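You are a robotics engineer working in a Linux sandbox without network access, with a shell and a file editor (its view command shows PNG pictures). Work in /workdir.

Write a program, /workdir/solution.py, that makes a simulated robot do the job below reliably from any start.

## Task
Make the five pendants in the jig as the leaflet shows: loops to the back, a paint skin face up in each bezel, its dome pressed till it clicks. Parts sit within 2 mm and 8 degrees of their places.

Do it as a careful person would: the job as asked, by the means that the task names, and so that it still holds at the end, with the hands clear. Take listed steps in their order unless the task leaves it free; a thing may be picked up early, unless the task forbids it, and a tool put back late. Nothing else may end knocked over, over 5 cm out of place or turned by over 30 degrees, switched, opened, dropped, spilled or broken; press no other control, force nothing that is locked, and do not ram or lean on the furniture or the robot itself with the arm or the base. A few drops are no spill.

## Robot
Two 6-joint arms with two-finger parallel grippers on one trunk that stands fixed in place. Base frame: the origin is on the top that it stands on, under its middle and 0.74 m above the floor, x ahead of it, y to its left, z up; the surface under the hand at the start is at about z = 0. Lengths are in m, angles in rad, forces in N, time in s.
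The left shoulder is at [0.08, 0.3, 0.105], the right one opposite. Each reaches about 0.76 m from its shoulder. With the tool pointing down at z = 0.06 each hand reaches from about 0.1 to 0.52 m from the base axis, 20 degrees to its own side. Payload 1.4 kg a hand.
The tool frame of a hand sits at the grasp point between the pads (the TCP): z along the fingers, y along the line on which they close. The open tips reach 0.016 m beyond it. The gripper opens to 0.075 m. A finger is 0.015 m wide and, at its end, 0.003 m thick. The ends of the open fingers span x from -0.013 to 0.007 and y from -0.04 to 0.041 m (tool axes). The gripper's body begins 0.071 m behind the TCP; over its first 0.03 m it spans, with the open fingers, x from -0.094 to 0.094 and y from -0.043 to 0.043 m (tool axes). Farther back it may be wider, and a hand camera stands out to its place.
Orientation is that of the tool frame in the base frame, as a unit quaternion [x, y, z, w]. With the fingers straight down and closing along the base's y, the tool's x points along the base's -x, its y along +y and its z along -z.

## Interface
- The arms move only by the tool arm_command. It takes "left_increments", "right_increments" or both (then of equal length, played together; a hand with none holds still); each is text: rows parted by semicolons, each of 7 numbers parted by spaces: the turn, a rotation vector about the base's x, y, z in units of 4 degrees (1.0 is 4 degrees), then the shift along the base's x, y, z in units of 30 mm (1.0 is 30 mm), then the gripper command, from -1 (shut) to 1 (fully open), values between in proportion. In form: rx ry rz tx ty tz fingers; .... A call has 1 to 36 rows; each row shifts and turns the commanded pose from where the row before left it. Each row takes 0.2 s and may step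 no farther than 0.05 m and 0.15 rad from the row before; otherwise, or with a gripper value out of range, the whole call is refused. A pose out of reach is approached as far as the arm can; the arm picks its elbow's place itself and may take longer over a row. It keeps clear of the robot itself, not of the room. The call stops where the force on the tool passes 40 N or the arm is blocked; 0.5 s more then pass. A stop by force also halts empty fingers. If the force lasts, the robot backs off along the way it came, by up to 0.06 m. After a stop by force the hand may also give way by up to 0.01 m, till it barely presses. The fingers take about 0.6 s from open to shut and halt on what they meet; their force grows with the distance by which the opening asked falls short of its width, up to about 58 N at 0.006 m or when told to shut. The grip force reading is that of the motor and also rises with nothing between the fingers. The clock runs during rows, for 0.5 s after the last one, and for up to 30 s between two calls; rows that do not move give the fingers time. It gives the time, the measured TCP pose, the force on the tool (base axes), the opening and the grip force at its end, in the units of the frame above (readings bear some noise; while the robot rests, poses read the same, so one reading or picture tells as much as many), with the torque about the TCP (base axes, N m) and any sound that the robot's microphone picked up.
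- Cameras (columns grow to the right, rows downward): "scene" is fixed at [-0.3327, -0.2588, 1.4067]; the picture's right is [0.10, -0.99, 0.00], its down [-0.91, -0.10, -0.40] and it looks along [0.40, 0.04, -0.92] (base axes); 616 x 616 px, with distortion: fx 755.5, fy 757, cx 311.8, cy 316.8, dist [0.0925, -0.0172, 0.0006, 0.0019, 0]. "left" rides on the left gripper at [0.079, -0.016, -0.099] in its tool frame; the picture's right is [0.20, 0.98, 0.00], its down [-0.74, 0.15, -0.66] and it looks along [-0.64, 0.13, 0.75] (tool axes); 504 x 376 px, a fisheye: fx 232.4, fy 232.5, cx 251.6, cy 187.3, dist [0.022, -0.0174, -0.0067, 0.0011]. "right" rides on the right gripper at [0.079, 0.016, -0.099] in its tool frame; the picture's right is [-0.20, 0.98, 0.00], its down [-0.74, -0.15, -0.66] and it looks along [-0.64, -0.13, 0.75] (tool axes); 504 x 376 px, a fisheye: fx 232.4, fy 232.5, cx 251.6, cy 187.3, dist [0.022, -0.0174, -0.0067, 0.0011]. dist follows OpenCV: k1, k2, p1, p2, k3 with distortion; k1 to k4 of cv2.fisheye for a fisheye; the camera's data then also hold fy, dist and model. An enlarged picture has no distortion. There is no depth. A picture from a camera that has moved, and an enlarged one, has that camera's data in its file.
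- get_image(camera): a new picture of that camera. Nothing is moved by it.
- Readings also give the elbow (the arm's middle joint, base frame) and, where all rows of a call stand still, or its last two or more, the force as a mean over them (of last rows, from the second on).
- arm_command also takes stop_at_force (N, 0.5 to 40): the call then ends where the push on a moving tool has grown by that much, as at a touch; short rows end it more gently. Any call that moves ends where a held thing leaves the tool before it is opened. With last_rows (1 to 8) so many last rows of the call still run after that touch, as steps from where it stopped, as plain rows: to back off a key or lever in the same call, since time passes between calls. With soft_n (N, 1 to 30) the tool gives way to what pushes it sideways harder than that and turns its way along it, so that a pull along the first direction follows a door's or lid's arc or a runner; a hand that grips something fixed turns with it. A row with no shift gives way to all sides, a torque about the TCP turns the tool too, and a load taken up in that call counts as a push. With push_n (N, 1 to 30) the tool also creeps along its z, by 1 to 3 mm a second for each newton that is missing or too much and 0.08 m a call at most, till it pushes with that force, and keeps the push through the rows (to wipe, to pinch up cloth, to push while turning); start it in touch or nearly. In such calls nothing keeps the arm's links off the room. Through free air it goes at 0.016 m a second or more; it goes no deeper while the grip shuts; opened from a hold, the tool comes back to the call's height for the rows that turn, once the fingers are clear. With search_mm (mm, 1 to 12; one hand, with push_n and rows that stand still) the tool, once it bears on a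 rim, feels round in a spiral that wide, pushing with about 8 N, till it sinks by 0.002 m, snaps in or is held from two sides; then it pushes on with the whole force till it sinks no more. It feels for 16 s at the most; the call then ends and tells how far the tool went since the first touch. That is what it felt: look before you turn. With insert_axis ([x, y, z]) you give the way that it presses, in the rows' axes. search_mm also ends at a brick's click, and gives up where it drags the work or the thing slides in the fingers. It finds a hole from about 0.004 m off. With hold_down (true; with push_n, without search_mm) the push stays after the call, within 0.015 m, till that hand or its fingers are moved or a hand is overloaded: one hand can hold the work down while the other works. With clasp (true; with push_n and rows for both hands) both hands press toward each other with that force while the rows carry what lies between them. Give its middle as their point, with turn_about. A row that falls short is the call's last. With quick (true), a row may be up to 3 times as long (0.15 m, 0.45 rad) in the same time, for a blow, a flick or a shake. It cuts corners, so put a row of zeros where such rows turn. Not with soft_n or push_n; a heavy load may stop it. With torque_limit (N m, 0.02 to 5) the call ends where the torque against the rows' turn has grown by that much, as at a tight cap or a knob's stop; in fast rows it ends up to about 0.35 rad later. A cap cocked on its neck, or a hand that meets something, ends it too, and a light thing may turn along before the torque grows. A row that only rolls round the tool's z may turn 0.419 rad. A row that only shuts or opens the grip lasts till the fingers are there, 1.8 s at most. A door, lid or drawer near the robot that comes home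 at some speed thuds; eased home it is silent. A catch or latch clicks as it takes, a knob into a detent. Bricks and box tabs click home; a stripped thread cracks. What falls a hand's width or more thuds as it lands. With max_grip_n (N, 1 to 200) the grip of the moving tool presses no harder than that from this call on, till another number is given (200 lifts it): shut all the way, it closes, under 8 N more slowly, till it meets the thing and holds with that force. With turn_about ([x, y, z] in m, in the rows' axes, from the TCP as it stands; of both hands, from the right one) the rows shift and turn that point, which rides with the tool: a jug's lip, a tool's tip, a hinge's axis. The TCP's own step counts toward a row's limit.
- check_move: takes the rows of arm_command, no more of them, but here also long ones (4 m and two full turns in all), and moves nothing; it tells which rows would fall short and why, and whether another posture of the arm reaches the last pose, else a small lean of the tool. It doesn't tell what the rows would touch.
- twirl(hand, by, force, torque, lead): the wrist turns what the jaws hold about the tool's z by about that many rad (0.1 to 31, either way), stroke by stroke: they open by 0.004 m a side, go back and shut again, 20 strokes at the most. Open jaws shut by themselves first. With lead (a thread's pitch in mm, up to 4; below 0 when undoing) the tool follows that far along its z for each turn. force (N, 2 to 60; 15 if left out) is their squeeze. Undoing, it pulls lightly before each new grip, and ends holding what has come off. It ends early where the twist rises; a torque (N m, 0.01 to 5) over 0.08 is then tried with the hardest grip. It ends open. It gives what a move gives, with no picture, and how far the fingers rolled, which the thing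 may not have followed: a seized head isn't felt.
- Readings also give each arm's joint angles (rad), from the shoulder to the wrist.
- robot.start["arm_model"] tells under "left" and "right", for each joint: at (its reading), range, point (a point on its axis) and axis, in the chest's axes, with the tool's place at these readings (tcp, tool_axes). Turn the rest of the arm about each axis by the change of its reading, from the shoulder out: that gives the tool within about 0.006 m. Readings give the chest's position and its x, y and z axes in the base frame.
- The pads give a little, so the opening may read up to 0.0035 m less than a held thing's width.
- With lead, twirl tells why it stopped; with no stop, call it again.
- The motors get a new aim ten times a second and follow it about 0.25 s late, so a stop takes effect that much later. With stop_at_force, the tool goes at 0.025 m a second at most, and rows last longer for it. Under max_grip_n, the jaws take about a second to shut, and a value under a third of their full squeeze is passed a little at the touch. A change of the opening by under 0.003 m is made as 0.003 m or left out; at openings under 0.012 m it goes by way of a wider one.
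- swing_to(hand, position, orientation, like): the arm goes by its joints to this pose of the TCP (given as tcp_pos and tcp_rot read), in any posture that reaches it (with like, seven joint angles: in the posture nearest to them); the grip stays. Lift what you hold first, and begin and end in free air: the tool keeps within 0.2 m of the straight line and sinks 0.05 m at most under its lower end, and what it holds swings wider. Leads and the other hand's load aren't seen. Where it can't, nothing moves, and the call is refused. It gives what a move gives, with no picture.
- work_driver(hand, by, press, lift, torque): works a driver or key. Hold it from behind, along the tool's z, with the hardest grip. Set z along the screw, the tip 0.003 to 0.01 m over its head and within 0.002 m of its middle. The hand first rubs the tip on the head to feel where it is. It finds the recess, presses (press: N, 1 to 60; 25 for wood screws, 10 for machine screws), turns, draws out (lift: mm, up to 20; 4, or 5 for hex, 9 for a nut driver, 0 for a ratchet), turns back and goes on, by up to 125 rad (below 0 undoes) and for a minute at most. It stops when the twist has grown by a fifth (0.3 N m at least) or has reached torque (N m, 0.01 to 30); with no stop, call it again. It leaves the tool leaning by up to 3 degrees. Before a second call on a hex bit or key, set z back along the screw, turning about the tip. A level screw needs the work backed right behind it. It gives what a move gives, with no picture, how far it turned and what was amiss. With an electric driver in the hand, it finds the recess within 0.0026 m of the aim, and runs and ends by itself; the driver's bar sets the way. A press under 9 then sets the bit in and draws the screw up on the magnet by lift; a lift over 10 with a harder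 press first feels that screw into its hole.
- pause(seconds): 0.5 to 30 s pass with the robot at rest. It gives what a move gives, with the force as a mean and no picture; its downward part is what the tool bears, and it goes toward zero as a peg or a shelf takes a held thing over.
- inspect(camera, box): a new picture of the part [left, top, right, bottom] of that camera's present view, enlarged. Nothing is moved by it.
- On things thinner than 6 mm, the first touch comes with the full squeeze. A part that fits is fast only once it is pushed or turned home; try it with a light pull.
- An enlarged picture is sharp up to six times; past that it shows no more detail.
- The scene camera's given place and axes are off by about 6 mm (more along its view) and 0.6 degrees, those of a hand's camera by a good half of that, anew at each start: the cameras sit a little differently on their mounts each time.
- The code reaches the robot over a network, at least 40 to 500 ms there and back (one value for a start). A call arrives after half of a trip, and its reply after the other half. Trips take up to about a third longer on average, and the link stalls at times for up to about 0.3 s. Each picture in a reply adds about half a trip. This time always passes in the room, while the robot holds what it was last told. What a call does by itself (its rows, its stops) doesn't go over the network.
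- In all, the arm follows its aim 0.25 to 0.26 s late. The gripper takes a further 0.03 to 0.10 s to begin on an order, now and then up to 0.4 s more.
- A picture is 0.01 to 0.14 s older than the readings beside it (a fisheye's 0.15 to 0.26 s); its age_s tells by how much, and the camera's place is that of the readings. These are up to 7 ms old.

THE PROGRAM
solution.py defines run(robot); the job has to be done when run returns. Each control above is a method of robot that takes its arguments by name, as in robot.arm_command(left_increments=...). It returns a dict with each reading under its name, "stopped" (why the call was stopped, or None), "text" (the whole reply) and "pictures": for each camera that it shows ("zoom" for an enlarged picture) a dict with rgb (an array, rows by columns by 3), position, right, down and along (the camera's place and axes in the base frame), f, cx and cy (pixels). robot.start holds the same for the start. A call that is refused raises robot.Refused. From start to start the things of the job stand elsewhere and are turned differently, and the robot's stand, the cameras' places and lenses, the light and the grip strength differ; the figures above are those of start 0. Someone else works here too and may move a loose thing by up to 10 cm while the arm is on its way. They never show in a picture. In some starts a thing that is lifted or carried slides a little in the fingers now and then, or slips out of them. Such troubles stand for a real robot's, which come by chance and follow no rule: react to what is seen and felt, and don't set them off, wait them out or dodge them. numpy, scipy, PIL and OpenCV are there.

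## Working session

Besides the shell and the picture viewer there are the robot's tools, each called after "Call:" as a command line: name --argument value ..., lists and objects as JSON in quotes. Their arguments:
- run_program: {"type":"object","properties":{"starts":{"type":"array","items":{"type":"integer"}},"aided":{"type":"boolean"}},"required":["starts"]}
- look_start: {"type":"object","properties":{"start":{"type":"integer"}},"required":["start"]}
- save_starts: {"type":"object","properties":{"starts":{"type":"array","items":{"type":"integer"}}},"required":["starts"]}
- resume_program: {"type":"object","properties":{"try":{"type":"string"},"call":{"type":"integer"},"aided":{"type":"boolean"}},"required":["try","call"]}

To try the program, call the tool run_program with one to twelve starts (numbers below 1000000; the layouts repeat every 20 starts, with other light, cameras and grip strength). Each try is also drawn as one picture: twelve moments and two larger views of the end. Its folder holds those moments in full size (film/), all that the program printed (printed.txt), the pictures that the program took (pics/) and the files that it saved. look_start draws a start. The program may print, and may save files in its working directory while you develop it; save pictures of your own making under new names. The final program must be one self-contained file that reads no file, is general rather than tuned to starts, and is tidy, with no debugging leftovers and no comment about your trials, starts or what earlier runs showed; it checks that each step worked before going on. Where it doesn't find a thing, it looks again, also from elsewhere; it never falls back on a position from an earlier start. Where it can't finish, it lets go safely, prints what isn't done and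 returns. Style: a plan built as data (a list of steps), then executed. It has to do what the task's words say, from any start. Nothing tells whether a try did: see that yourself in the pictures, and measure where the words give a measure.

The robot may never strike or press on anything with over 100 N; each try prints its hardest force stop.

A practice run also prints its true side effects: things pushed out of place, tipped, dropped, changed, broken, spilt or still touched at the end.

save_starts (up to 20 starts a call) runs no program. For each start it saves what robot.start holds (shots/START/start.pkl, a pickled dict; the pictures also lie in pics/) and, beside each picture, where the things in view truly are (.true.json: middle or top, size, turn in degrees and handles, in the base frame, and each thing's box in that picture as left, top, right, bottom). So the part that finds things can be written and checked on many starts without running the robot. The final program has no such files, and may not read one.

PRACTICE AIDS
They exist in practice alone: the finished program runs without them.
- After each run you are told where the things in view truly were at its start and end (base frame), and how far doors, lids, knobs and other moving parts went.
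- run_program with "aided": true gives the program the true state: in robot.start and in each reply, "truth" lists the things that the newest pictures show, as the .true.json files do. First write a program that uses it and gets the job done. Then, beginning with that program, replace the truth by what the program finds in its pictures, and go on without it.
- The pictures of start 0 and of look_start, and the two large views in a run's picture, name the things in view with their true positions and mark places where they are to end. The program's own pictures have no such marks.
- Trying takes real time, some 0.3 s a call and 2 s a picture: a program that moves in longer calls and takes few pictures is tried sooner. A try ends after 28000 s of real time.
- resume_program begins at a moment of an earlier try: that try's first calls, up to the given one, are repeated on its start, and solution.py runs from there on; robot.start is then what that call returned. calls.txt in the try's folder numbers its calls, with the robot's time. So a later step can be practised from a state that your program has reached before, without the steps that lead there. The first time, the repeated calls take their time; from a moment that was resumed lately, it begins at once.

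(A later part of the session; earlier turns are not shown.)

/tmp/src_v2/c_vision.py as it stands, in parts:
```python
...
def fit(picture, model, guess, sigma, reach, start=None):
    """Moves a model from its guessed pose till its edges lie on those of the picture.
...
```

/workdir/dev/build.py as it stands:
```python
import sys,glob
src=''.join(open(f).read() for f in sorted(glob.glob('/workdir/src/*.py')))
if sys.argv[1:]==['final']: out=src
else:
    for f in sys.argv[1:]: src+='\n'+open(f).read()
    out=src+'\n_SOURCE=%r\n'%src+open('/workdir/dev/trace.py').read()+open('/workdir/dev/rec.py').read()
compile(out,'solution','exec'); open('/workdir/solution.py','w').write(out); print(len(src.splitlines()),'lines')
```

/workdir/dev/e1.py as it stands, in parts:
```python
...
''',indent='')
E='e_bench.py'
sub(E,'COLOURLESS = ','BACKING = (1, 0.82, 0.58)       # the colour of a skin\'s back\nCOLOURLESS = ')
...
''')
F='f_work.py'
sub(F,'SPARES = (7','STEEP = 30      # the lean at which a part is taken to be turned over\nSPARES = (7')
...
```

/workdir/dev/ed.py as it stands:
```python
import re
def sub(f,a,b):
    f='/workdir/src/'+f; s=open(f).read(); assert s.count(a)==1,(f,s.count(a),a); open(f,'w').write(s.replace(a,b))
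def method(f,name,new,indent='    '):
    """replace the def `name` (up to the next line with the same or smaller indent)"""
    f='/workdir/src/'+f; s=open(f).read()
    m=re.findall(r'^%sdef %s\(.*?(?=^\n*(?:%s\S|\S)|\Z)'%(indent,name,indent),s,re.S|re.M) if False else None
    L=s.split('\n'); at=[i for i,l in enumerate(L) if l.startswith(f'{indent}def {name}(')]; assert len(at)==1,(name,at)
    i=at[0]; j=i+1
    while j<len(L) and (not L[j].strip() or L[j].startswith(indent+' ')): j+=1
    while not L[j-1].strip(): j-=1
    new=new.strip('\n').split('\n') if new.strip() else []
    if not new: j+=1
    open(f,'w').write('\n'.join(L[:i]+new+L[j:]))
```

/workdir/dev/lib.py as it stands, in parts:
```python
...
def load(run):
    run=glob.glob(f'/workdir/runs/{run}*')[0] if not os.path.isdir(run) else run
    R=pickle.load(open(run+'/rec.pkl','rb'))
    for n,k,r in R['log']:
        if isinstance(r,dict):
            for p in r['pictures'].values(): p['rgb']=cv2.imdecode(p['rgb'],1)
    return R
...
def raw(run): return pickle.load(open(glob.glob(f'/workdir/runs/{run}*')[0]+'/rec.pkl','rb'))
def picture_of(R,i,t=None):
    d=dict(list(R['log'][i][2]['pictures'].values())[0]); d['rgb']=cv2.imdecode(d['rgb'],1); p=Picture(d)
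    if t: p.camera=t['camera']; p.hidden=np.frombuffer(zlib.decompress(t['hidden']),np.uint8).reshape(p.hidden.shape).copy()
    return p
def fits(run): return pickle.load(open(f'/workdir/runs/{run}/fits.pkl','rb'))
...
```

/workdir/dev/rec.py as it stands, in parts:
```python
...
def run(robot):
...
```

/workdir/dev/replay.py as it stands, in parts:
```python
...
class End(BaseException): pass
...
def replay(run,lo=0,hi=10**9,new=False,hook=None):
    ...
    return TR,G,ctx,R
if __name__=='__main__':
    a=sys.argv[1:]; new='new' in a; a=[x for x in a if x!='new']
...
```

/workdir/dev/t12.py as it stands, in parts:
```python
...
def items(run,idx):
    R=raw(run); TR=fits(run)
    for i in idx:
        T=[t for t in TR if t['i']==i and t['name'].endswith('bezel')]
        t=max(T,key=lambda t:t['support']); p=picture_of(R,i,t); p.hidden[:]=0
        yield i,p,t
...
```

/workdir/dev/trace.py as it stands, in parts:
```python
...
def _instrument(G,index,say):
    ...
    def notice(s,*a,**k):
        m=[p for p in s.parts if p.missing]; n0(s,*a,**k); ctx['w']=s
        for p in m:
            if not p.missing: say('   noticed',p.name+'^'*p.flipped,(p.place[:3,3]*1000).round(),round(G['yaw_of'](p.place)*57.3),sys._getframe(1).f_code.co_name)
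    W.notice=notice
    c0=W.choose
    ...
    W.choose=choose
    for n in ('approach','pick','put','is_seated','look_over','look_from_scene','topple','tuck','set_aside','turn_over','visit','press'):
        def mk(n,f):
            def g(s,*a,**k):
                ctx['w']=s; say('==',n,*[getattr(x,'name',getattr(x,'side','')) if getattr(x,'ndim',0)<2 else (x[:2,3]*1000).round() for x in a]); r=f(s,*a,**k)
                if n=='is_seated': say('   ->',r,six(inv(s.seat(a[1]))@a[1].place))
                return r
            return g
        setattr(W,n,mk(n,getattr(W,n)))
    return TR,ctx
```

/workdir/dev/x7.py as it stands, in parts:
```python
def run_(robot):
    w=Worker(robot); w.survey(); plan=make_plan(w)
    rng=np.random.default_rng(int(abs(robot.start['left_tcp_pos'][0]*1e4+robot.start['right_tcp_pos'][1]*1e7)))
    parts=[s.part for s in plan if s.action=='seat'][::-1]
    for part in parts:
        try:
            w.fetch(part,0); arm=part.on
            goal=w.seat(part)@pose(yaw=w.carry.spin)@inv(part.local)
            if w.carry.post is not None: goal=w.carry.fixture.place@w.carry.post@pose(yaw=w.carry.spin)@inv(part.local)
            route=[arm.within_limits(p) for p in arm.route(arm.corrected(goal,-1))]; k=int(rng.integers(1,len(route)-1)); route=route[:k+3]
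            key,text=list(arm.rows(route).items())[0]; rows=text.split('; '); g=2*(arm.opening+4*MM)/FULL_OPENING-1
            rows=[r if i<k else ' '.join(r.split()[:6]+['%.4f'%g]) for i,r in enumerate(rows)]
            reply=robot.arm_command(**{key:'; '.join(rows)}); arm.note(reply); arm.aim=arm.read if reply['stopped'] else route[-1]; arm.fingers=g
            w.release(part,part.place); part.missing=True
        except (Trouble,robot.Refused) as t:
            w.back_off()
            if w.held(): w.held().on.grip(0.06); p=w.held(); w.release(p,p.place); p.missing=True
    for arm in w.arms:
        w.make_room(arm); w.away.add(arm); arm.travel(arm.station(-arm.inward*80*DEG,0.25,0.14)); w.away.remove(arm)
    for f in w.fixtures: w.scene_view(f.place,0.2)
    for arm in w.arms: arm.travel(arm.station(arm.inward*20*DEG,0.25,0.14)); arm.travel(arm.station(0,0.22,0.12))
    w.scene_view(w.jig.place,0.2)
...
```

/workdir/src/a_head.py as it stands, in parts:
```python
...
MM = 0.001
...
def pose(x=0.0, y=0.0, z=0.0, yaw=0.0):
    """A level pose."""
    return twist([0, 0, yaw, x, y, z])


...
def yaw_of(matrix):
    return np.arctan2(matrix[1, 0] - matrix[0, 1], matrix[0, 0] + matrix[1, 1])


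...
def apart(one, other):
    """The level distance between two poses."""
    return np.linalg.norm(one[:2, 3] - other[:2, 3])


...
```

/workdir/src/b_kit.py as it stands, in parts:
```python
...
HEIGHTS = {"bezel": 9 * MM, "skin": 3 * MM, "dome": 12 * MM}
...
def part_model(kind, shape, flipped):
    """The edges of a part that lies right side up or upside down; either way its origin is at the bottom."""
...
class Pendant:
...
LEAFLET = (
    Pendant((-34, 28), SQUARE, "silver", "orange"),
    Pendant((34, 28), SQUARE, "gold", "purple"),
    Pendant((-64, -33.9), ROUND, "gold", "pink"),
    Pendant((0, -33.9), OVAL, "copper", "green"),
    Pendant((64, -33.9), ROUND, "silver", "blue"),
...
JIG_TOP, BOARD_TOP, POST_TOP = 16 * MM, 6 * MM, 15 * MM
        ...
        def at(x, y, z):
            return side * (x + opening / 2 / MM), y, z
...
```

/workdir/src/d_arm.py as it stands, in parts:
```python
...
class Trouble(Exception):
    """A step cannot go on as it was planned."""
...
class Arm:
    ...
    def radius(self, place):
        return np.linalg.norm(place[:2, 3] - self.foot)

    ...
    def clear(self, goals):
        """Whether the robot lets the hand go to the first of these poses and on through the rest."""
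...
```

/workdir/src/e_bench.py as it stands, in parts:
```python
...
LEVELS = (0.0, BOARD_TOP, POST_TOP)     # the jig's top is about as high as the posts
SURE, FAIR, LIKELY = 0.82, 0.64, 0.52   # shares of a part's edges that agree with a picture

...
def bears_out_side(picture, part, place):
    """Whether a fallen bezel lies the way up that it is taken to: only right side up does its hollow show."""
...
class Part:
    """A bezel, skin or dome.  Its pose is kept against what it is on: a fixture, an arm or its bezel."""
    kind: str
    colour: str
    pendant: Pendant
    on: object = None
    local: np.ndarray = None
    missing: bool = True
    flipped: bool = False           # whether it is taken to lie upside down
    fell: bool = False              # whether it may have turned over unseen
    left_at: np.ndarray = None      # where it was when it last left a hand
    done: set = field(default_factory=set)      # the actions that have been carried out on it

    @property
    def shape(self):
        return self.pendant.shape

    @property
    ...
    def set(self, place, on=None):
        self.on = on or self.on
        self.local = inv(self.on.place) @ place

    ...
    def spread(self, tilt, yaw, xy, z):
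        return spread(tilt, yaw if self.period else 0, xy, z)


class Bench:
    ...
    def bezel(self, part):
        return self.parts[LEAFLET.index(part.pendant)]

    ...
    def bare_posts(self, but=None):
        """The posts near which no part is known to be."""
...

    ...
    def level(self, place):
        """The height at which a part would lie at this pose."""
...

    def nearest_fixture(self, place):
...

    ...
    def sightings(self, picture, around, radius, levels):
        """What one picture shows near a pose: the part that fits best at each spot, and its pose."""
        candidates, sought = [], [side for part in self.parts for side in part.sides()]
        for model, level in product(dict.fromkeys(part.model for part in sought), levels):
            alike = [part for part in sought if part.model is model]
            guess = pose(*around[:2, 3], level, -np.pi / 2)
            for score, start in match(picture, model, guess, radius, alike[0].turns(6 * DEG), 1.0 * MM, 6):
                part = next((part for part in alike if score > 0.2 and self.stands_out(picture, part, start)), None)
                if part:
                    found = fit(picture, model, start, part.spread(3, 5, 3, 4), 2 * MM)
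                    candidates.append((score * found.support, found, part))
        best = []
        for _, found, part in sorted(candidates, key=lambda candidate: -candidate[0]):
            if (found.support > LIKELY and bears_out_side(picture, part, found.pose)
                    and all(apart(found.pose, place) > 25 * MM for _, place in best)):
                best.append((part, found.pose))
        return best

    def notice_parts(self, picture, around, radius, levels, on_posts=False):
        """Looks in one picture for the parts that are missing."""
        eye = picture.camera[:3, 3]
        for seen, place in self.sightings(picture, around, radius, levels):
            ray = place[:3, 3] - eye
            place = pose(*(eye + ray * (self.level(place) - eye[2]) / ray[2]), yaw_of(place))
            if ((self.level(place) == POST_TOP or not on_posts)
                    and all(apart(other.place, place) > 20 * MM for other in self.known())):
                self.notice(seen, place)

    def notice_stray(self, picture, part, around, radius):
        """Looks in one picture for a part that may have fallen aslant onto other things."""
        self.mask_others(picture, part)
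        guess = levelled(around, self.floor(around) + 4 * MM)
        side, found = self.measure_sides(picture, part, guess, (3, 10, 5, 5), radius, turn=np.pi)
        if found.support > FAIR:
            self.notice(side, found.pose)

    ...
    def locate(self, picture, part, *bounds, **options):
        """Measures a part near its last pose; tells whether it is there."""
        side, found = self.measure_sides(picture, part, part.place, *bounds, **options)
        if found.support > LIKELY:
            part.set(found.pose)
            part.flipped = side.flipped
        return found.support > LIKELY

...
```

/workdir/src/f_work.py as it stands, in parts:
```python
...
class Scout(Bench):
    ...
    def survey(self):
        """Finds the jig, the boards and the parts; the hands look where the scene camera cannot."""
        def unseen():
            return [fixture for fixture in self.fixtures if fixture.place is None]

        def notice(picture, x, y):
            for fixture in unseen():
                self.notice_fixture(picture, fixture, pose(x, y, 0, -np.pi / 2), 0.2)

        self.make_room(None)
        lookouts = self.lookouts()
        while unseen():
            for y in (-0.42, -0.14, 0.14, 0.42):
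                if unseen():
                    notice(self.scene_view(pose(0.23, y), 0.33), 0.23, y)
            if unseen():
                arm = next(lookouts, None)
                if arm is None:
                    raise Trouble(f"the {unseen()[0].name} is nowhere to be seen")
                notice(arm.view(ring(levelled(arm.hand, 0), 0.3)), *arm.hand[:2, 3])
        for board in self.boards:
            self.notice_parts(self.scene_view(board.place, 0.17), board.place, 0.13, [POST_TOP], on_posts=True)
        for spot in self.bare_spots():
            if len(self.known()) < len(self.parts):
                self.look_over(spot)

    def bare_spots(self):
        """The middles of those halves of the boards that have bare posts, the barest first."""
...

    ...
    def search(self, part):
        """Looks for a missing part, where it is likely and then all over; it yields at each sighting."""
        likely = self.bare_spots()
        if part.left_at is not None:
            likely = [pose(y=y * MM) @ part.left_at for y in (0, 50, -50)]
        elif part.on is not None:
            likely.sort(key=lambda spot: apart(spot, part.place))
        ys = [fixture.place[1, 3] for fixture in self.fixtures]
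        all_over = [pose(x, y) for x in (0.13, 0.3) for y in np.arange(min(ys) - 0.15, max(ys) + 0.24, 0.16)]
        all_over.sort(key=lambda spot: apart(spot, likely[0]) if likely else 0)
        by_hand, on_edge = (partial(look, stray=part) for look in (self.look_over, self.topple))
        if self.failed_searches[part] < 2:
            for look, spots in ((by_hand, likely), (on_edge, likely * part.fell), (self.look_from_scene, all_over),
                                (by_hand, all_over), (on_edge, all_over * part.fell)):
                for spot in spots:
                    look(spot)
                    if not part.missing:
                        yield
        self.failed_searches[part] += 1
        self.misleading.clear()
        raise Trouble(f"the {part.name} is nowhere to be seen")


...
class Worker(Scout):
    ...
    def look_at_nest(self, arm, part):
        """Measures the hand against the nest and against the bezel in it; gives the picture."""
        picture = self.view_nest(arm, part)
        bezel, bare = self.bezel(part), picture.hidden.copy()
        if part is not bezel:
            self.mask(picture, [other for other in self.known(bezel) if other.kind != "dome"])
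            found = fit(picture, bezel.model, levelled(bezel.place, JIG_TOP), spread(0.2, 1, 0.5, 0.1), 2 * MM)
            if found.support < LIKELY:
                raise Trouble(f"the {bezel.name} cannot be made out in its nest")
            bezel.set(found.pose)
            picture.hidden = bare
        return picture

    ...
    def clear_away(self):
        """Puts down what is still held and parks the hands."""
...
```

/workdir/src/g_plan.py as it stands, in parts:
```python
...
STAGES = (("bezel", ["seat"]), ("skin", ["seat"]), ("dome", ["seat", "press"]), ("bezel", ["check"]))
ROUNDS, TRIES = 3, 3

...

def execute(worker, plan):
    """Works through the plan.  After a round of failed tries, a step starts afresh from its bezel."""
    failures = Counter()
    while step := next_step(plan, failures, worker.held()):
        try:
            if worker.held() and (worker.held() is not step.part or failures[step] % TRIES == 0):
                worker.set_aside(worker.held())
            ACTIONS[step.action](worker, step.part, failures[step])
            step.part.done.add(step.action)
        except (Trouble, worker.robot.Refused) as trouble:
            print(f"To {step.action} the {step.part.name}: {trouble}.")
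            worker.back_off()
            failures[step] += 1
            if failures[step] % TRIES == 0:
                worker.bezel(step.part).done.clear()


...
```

View /workdir/dev/a.png

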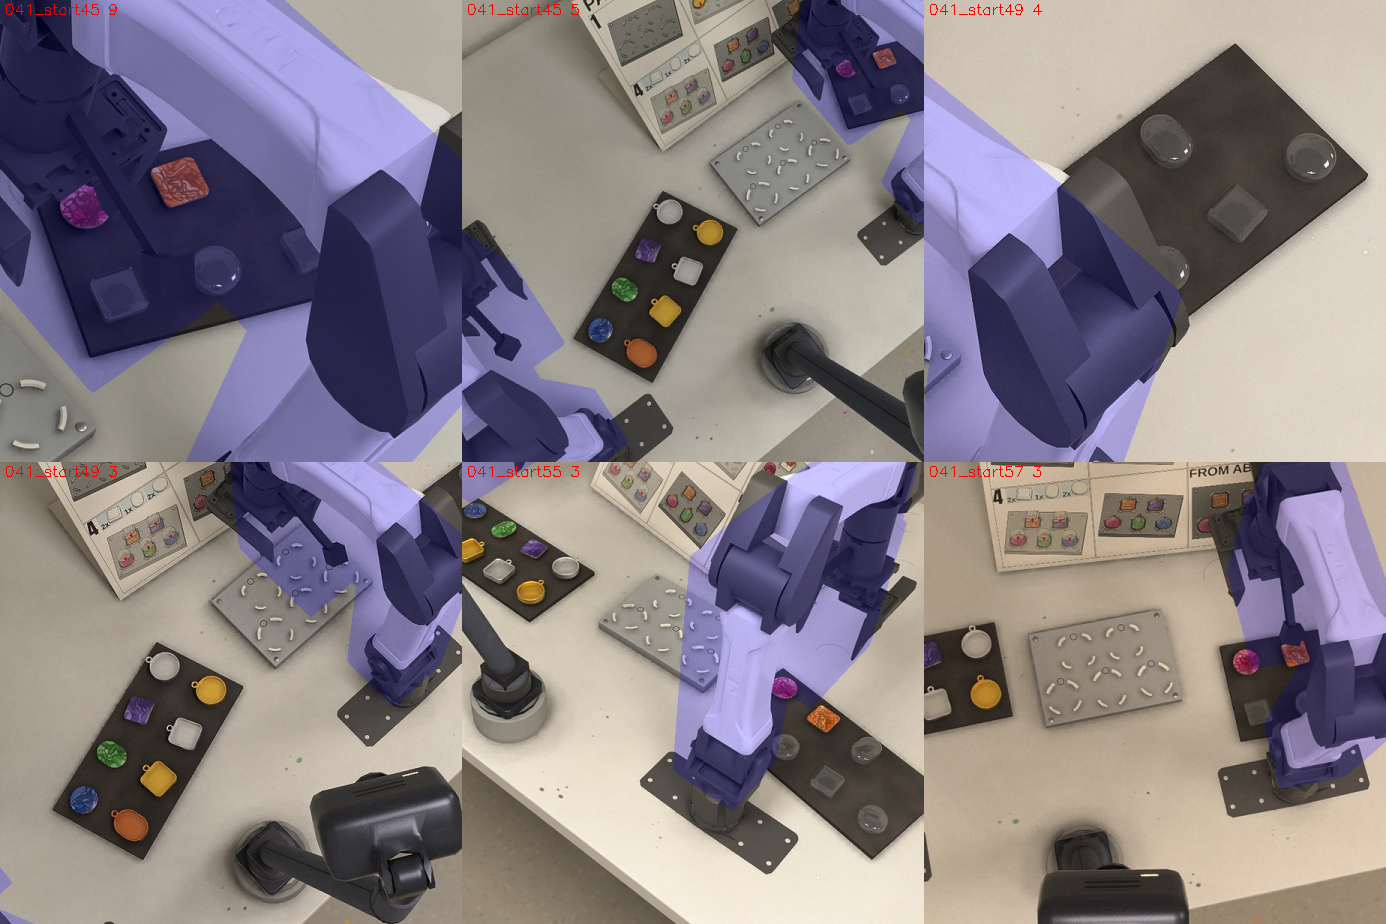

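```bash
cd /workdir/dev; cat > sig.py <<'EOF'
"""sig.py: strength of true and false sightings in the survey (old pictures, recorded source)"""
from replay import *
import re as _re
def one(run):
    n=int(run.split('start')[1]); T=json.load(open(f'/workdir/shots/{n%20}/pics/000_scene.true.json'))['things']
    for c in ('left','right'): T+=json.load(open(f'/workdir/shots/{n%20}/pics/000_{c}.true.json'))['things']
    out=[]
    def hook(G,rob):
        B=G['Bench']; s0=B.sightings; m0=G['match']; last={}
        def match_(p,m,*a,**k):
            r=m0(p,m,*a,**k); last.setdefault('m',[]).extend((sc,T_,m) for sc,T_ in r); return r
        G['match']=match_
        f0=G['fit']
        def fit_(p,m,g,*a,**k):
            f=f0(p,m,g,*a,**k); last.setdefault('f',{})[id(f.pose)]=(f,g); return f
        G['fit']=fit_
        def sg(s,p,*a):
            last.clear(); r=s0(s,p,*a); cam=rob.log[rob.i-1][1]['camera']
            for part,place in r:
                f,g=last['f'][id(place)]; sc=next(x for x,T_,m in last['m'] if T_ is g)
                eye=p.camera[:3,3]; ray=place[:3,3]-eye; at=eye+ray*(.015-eye[2])/ray[2]
                t=min(T,key=lambda t:np.linalg.norm(np.array(t['centre'][:2])-at[:2])+('board' in t['name'])); d=np.linalg.norm(np.array(t['centre'][:2])-at[:2])
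                ok=d<.034 and t['name'].split()[0]==part.shape.name and t['name'].split()[-1]==part.kind
                out.append((cam!='scene',ok,part.kind,sc,f.support,f.count,s.level(place)==.015,part.name,t['name'],d,rob.i-1))
            return r
        B.sightings=sg
        def stop(w): raise End('x')
        G['make_plan']=stop
    import io,contextlib
    with contextlib.redirect_stdout(io.StringIO()): replay(run,hook=hook)
    return [(run,*o) for o in out]
if __name__=='__main__':
    from multiprocessing import Pool
    runs=[os.path.basename(r) for p in ('041','034','040') for r in sorted(glob.glob(f'/workdir/runs/{p}_*'))]
    A=[x for r in Pool(2,maxtasksperchild=1).map(one,runs,1) for x in r]; pickle.dump(A,open('sig.pkl','wb'))
    for hand in (0,1):
        for kind in HEIGHTS:
            e=[a[4]*a[5] for a in A if a[1]==hand and a[2] and a[3]==kind]; s=[a[5] for a in A if a[1]==hand and a[2] and a[3]==kind]
            if e: print('hand' if hand else 'scene',kind,len(e),'evid',np.percentile(e,[0,10,50,100]).round(2),'supp',np.percentile(s,[0,10,50]).round(2))
    for a in A:
        if not a[2]: print(a[0],a[-1],'hand' if a[1] else 'scene',a[8],'|',a[9],'%.0f mm'%(a[10]*1000),'score %.2f supp %.2f/%d'%a[4:7],'post' if a[7] else '')
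EOF
OMP_NUM_THREADS=1 timeout 560 python3 sig.py
```

```text
multiprocessing.pool.RemoteTraceback: 
"""
Traceback (most recent call last):
  File "/workdir/dev/sig.py", line 30, in one
    with contextlib.redirect_stdout(io.StringIO()): replay(run,hook=hook)
                                                    ~~~~~~^^^^^^^^^^^^^^^
  File "/workdir/dev/replay.py", line 25, in replay
    TR,ctx=_instrument(G,lambda:rob.i-1,say)
           ~~~~~~~~~~~^^^^^^^^^^^^^^^^^^^^^^
  File "<string>", line 65, in _instrument
AttributeError: type object 'Worker' has no attribute 'topple'
"""

The above exception was the direct cause of the following exception:

Traceback (most recent call last):
  File "/workdir/dev/sig.py", line 35, in <module>
    A=[x for r in Pool(2,maxtasksperchild=1).map(one,runs,1) for x in r]; pickle.dump(A,open('sig.pkl','wb'))
                  ~~~~~~~~~~~~~~~~~~~~~~~~~~~~~~^^^^^^^^^^^^
AttributeError: type object 'Worker' has no attribute 'topple'
```

```bash
cd /workdir/dev; sed -i "s/        setattr(W,n,mk(n,getattr(W,n)))/        if hasattr(W,n): setattr(W,n,mk(n,getattr(W,n)))/" trace.py; sed -i "s/('041','034','040')/('041','034','026')/" sig.py; OMP_NUM_THREADS=1 timeout 560 python3 sig.py 2>&1 | tail -50
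```

```text
multiprocessing.pool.RemoteTraceback: 
"""
Traceback (most recent call last):
  File "/workdir/dev/sig.py", line 30, in one
    with contextlib.redirect_stdout(io.StringIO()): replay(run,hook=hook)
                                                    ~~~~~~^^^^^^^^^^^^^^^
  File "/workdir/dev/replay.py", line 27, in replay
    try: G['run'](rob)
         ~~~~~~~~^^^^^
  File "sol", line 1776, in run
  File "sol", line 1284, in survey
  File "sol", line 1277, in notice
  File "sol", line 975, in notice_fixture
  File "/workdir/dev/sig.py", line 15, in fit_
    f=f0(p,m,g,*a,**k); last.setdefault('f',{})[id(f.pose)]=(f,g); return f
  File "<string>", line 20, in fit_
  File "<string>", line 11, in mname
TypeError: part_model() takes 2 positional arguments but 3 were given
"""

The above exception was the direct cause of the following exception:

Traceback (most recent call last):
  File "/workdir/dev/sig.py", line 35, in <module>
    A=[x for r in Pool(2,maxtasksperchild=1).map(one,runs,1) for x in r]; pickle.dump(A,open('sig.pkl','wb'))
                  ~~~~~~~~~~~~~~~~~~~~~~~~~~~~~~^^^^^^^^^^^^
TypeError: part_model() takes 2 positional arguments but 3 were given
```

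```bash
cd /workdir/dev; sed -i "s/('041','034','026')/('041','040')/" sig.py; OMP_NUM_THREADS=1 timeout 560 python3 sig.py 2>&1 | tail -50
```

```text
scene bezel 56 evid [0.47 0.53 0.62 0.81] supp [0.67 0.7  0.78]
scene skin 49 evid [0.28 0.56 0.76 0.84] supp [0.6  0.73 0.92]
scene dome 41 evid [0.25 0.34 0.59 0.81] supp [0.55 0.65 0.88]
hand bezel 16 evid [0.43 0.48 0.6  0.73] supp [0.7  0.71 0.81]
hand skin 28 evid [0.24 0.67 0.81 0.86] supp [0.58 0.9  0.97]
hand dome 38 evid [0.47 0.65 0.77 0.87] supp [0.75 0.89 0.99]
041_start45 9 scene clear oval dome | square paint skin 64 mm score 0.49 supp 0.59/96 
041_start45 9 scene clear square dome | round paint skin 2 mm score 0.44 supp 0.61/100 post
041_start45 14 hand clear square dome | oval glass dome 71 mm score 0.43 supp 0.54/100 
041_start46 10 hand clear square dome | oval glass dome 74 mm score 0.44 supp 0.56/100 post
041_start47 5 scene clear square dome | square bezel 24 mm score 0.78 supp 0.82/100 post
041_start47 5 scene clear round dome | round bezel 13 mm score 0.71 supp 0.72/92 post
041_start49 4 scene clear square dome | square paint skin 15 mm score 0.59 supp 0.81/100 
041_start49 4 scene clear square dome | round paint skin 9 mm score 0.48 supp 0.59/100 
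041_start57 5 scene clear square dome | oval glass dome 29 mm score 0.50 supp 0.61/100 
041_start57 5 scene clear oval dome | square glass dome 85 mm score 0.47 supp 0.52/96 
041_start57 11 hand clear square dome | oval glass dome 73 mm score 0.76 supp 1.00/100 post
041_start57 11 hand clear square dome | oval glass dome 63 mm score 0.43 supp 0.60/100 post
041_start57 14 hand clear round dome | square glass dome 73 mm score 0.87 supp 0.92/92 post
040_start58 6 scene orange square skin | oval bezel 13 mm score 0.55 supp 0.58/116 post
```

```bash
cd /workdir/dev; cp ../keep/041/*.py ../src/; cat > e.py <<'EOF'
from ed import *
sub('e_bench.py','''    missing: bool = True
''','''    missing: bool = True
    evidence: float = 1.0           # how clear its sighting was; 1 once it has been measured
''')
sub('e_bench.py','''        """What one picture shows near a pose: the part that fits best at each spot, and its pose."""''',
'''        """What one picture shows near a pose: the part that fits best at each spot, its pose and its merit."""''')
sub('e_bench.py','''        for _, found, part in sorted(candidates, key=lambda candidate: -candidate[0]):
            if (found.support > LIKELY and bears_out_side(picture, part, found.pose)
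                    and all(apart(found.pose, place) > 25 * MM for _, place in best)):
                best.append((part, found.pose))
''','''        for merit, found, part in sorted(candidates, key=lambda candidate: -candidate[0]):
            if (found.support > LIKELY and bears_out_side(picture, part, found.pose)
                    and all(apart(found.pose, place) > 25 * MM for _, place, _ in best)):
                best.append((part, found.pose, merit))
''')
method('e_bench.py','notice_parts','''
    def notice_parts(self, picture, around, radius, levels, on_posts=False):
        """Looks in one picture for the parts that are missing; a clearer or nearer sighting overrules another."""
        eye = picture.camera[:3, 3]
        for seen, place, merit in self.sightings(picture, around, radius, levels):
            ray = place[:3, 3] - eye
            place = pose(*(eye + ray * (self.level(place) - eye[2]) / ray[2]), yaw_of(place))
            evidence = merit * min(1, 0.5 / np.linalg.norm(ray))
            rivals = [other for other in self.known() if apart(other.place, place) < 20 * MM]
            if ((self.level(place) == POST_TOP or not on_posts) and all(other.evidence < evidence for other in rivals)
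                    and self.notice(seen, place, evidence)):
                for other in rivals:
                    other.missing = True
''')
method('e_bench.py','notice','''
    def notice(self, seen, place, evidence):
        """Takes a sighting for a missing part of that look, unless it is of a known part or has misled twice."""
        misled = sum(apart(at, place) < 15 * MM for name, at in self.misleading if name == seen.name)
        known = any(apart(other.place, place) < 30 * MM for other in self.known() if other.name == seen.name)
        part = min((part for part in self.parts if part.missing and part.name == seen.name),
                   key=lambda part: part.pendant is not seen.pendant, default=None)
        if part is None or misled > 1 or known or all(arm.radius(place) > arm.LONGEST for arm in self.arms):
            return False
        part.set(place, self.nearest_fixture(place))
        part.missing, part.flipped, part.evidence = False, seen.flipped, evidence
        return True
''')
sub('e_bench.py','''            self.notice(side, found.pose)''','''            self.notice(side, found.pose, found.support)''')
sub('e_bench.py','''            part.flipped = side.flipped
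''','''            part.flipped, part.evidence = side.flipped, 1.0
''')
sub('f_work.py','''        for spot in self.bare_spots():
            if len(self.known())''','''        for spot in 2 * self.half_boards():
            if len(self.known())''')
method('f_work.py','bare_spots','''
    def half_boards(self):
        """The middles of the boards' halves, those with the most bare posts first."""
        bare = Counter((board, np.sign(post[0, 3])) for board, post in self.bare_posts())
        halves = sorted(product(self.boards, (-1, 1)), key=lambda half: -bare[half])
        return [board.place @ pose(70 * MM * side) for board, side in halves]
''')
sub('f_work.py','likely = self.bare_spots()','likely = self.half_boards()')
sub('f_work.py','''            if found.support < LIKELY:
                raise Trouble(f"the {bezel.name} cannot be made out in its nest")
            bezel.set(found.pose)
''','''            if found.support < FAINT:
                raise Trouble(f"the {bezel.name} cannot be made out in its nest")
            bezel.set(found.pose)
''')
sub('e_bench.py','''SURE, FAIR, LIKELY = 0.82, 0.64, 0.52   # shares''','''SURE, FAIR, LIKELY, FAINT = 0.82, 0.64, 0.52, 0.42      # shares''')
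EOF
python3 e.py; python3 - <<'EOF'
import re
s=open('/workdir/dev/trace.py').read()
s=s.replace("m=[p for p in s.parts if p.missing]; n0(s,*a,**k); ctx['w']=s","m=[p for p in s.parts if p.missing]; r=n0(s,*a,**k); ctx['w']=s")
s=s.replace("sys._getframe(1).f_code.co_name)\n    W.notice=notice","'%.2f'%getattr(p,'evidence',0),sys._getframe(1).f_code.co_name)\n        return r\n    W.notice=notice")
open('/workdir/dev/trace.py','w').write(s)
EOF
cat > nest.py <<'EOF'
"""support of the bezel model in look_at_nest's way on EMPTY nests (pictures while the bezel is still held are skipped)"""
from lib import *
import collections
out=collections.defaultdict(list)
for run in ('041_start41','041_start44','041_start46','041_start50','041_start56','041_start57'):
    R=raw(run); TR=fits(run); n=0
    for t in TR:
        if t['who']=='view_nest' and t['i']<110 and t['support']>.8:
            p=picture_of(R,t['i'],t); J=t['pose']
            for pd in LEAFLET:
                g=J@pose(*np.multiply(pd.nest,MM)); f=fit(p,part_model('bezel',pd.shape,False),g,spread(.2,1,.5,.1),2*MM)
                if f.count>110: out[pd.shape.name].append(f.support)
for k,v in out.items(): print(k,len(v),np.percentile(v,[10,50,90,100]).round(2))
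EOF
OMP_NUM_THREADS=1 python3 nest.py
```

```text
oval 34 [0.12 0.17 0.22 0.33]
square 8 [0.1  0.12 0.15 0.17]
```

```bash
cd /workdir/dev; cat > e.py <<'EOF'
from ed import *
sub('g_plan.py','''    execute(worker, plan)
    worker.clear_away()''','''    for _ in range(PASSES):
        execute(worker, plan)
    worker.clear_away()''')
sub('g_plan.py','ROUNDS, TRIES = 3, 3','PASSES, ROUNDS, TRIES = 2, 3, 3')
EOF
python3 e.py; cd ..; python3 dev/build.py
cd dev; OMP_NUM_THREADS=1 python3 replay.py 041_start49 0 16 new 2>&1 | grep -v lower | cut -c1-110 | tail -12
```

```text
1984 lines
5    noticed copper oval bezel [163.  98.  15.] -77 0.22 notice_parts
5    noticed gold round bezel [ 231. -101.   15.] -62 0.21 notice_parts
5    noticed gold square bezel [186.  32.  15.] -83 0.21 notice_parts
5    noticed silver round bezel [301. -77.  15.] -66 0.17 notice_parts
5    noticed silver square bezel [208. -34.  15.] -64 0.17 notice_parts
5 == look_over [ 186. -489.]
9    fit BOARD 0.99/189 x1 [ -2.5   4.2  -5.0 | -24.42   1.09  -3.19] register
10    noticed orange square skin [ 229. -511.   15.] -90 0.84 notice_parts
10    noticed pink round skin [ 235. -442.   15.] -90 0.82 notice_parts
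10    noticed clear square dome [ 162. -435.   15.] -91 0.82 notice_parts
10    noticed clear round dome [ 155. -506.   15.] -90 0.75 notice_parts
END diverged at 11: check_move vs arm_command
```

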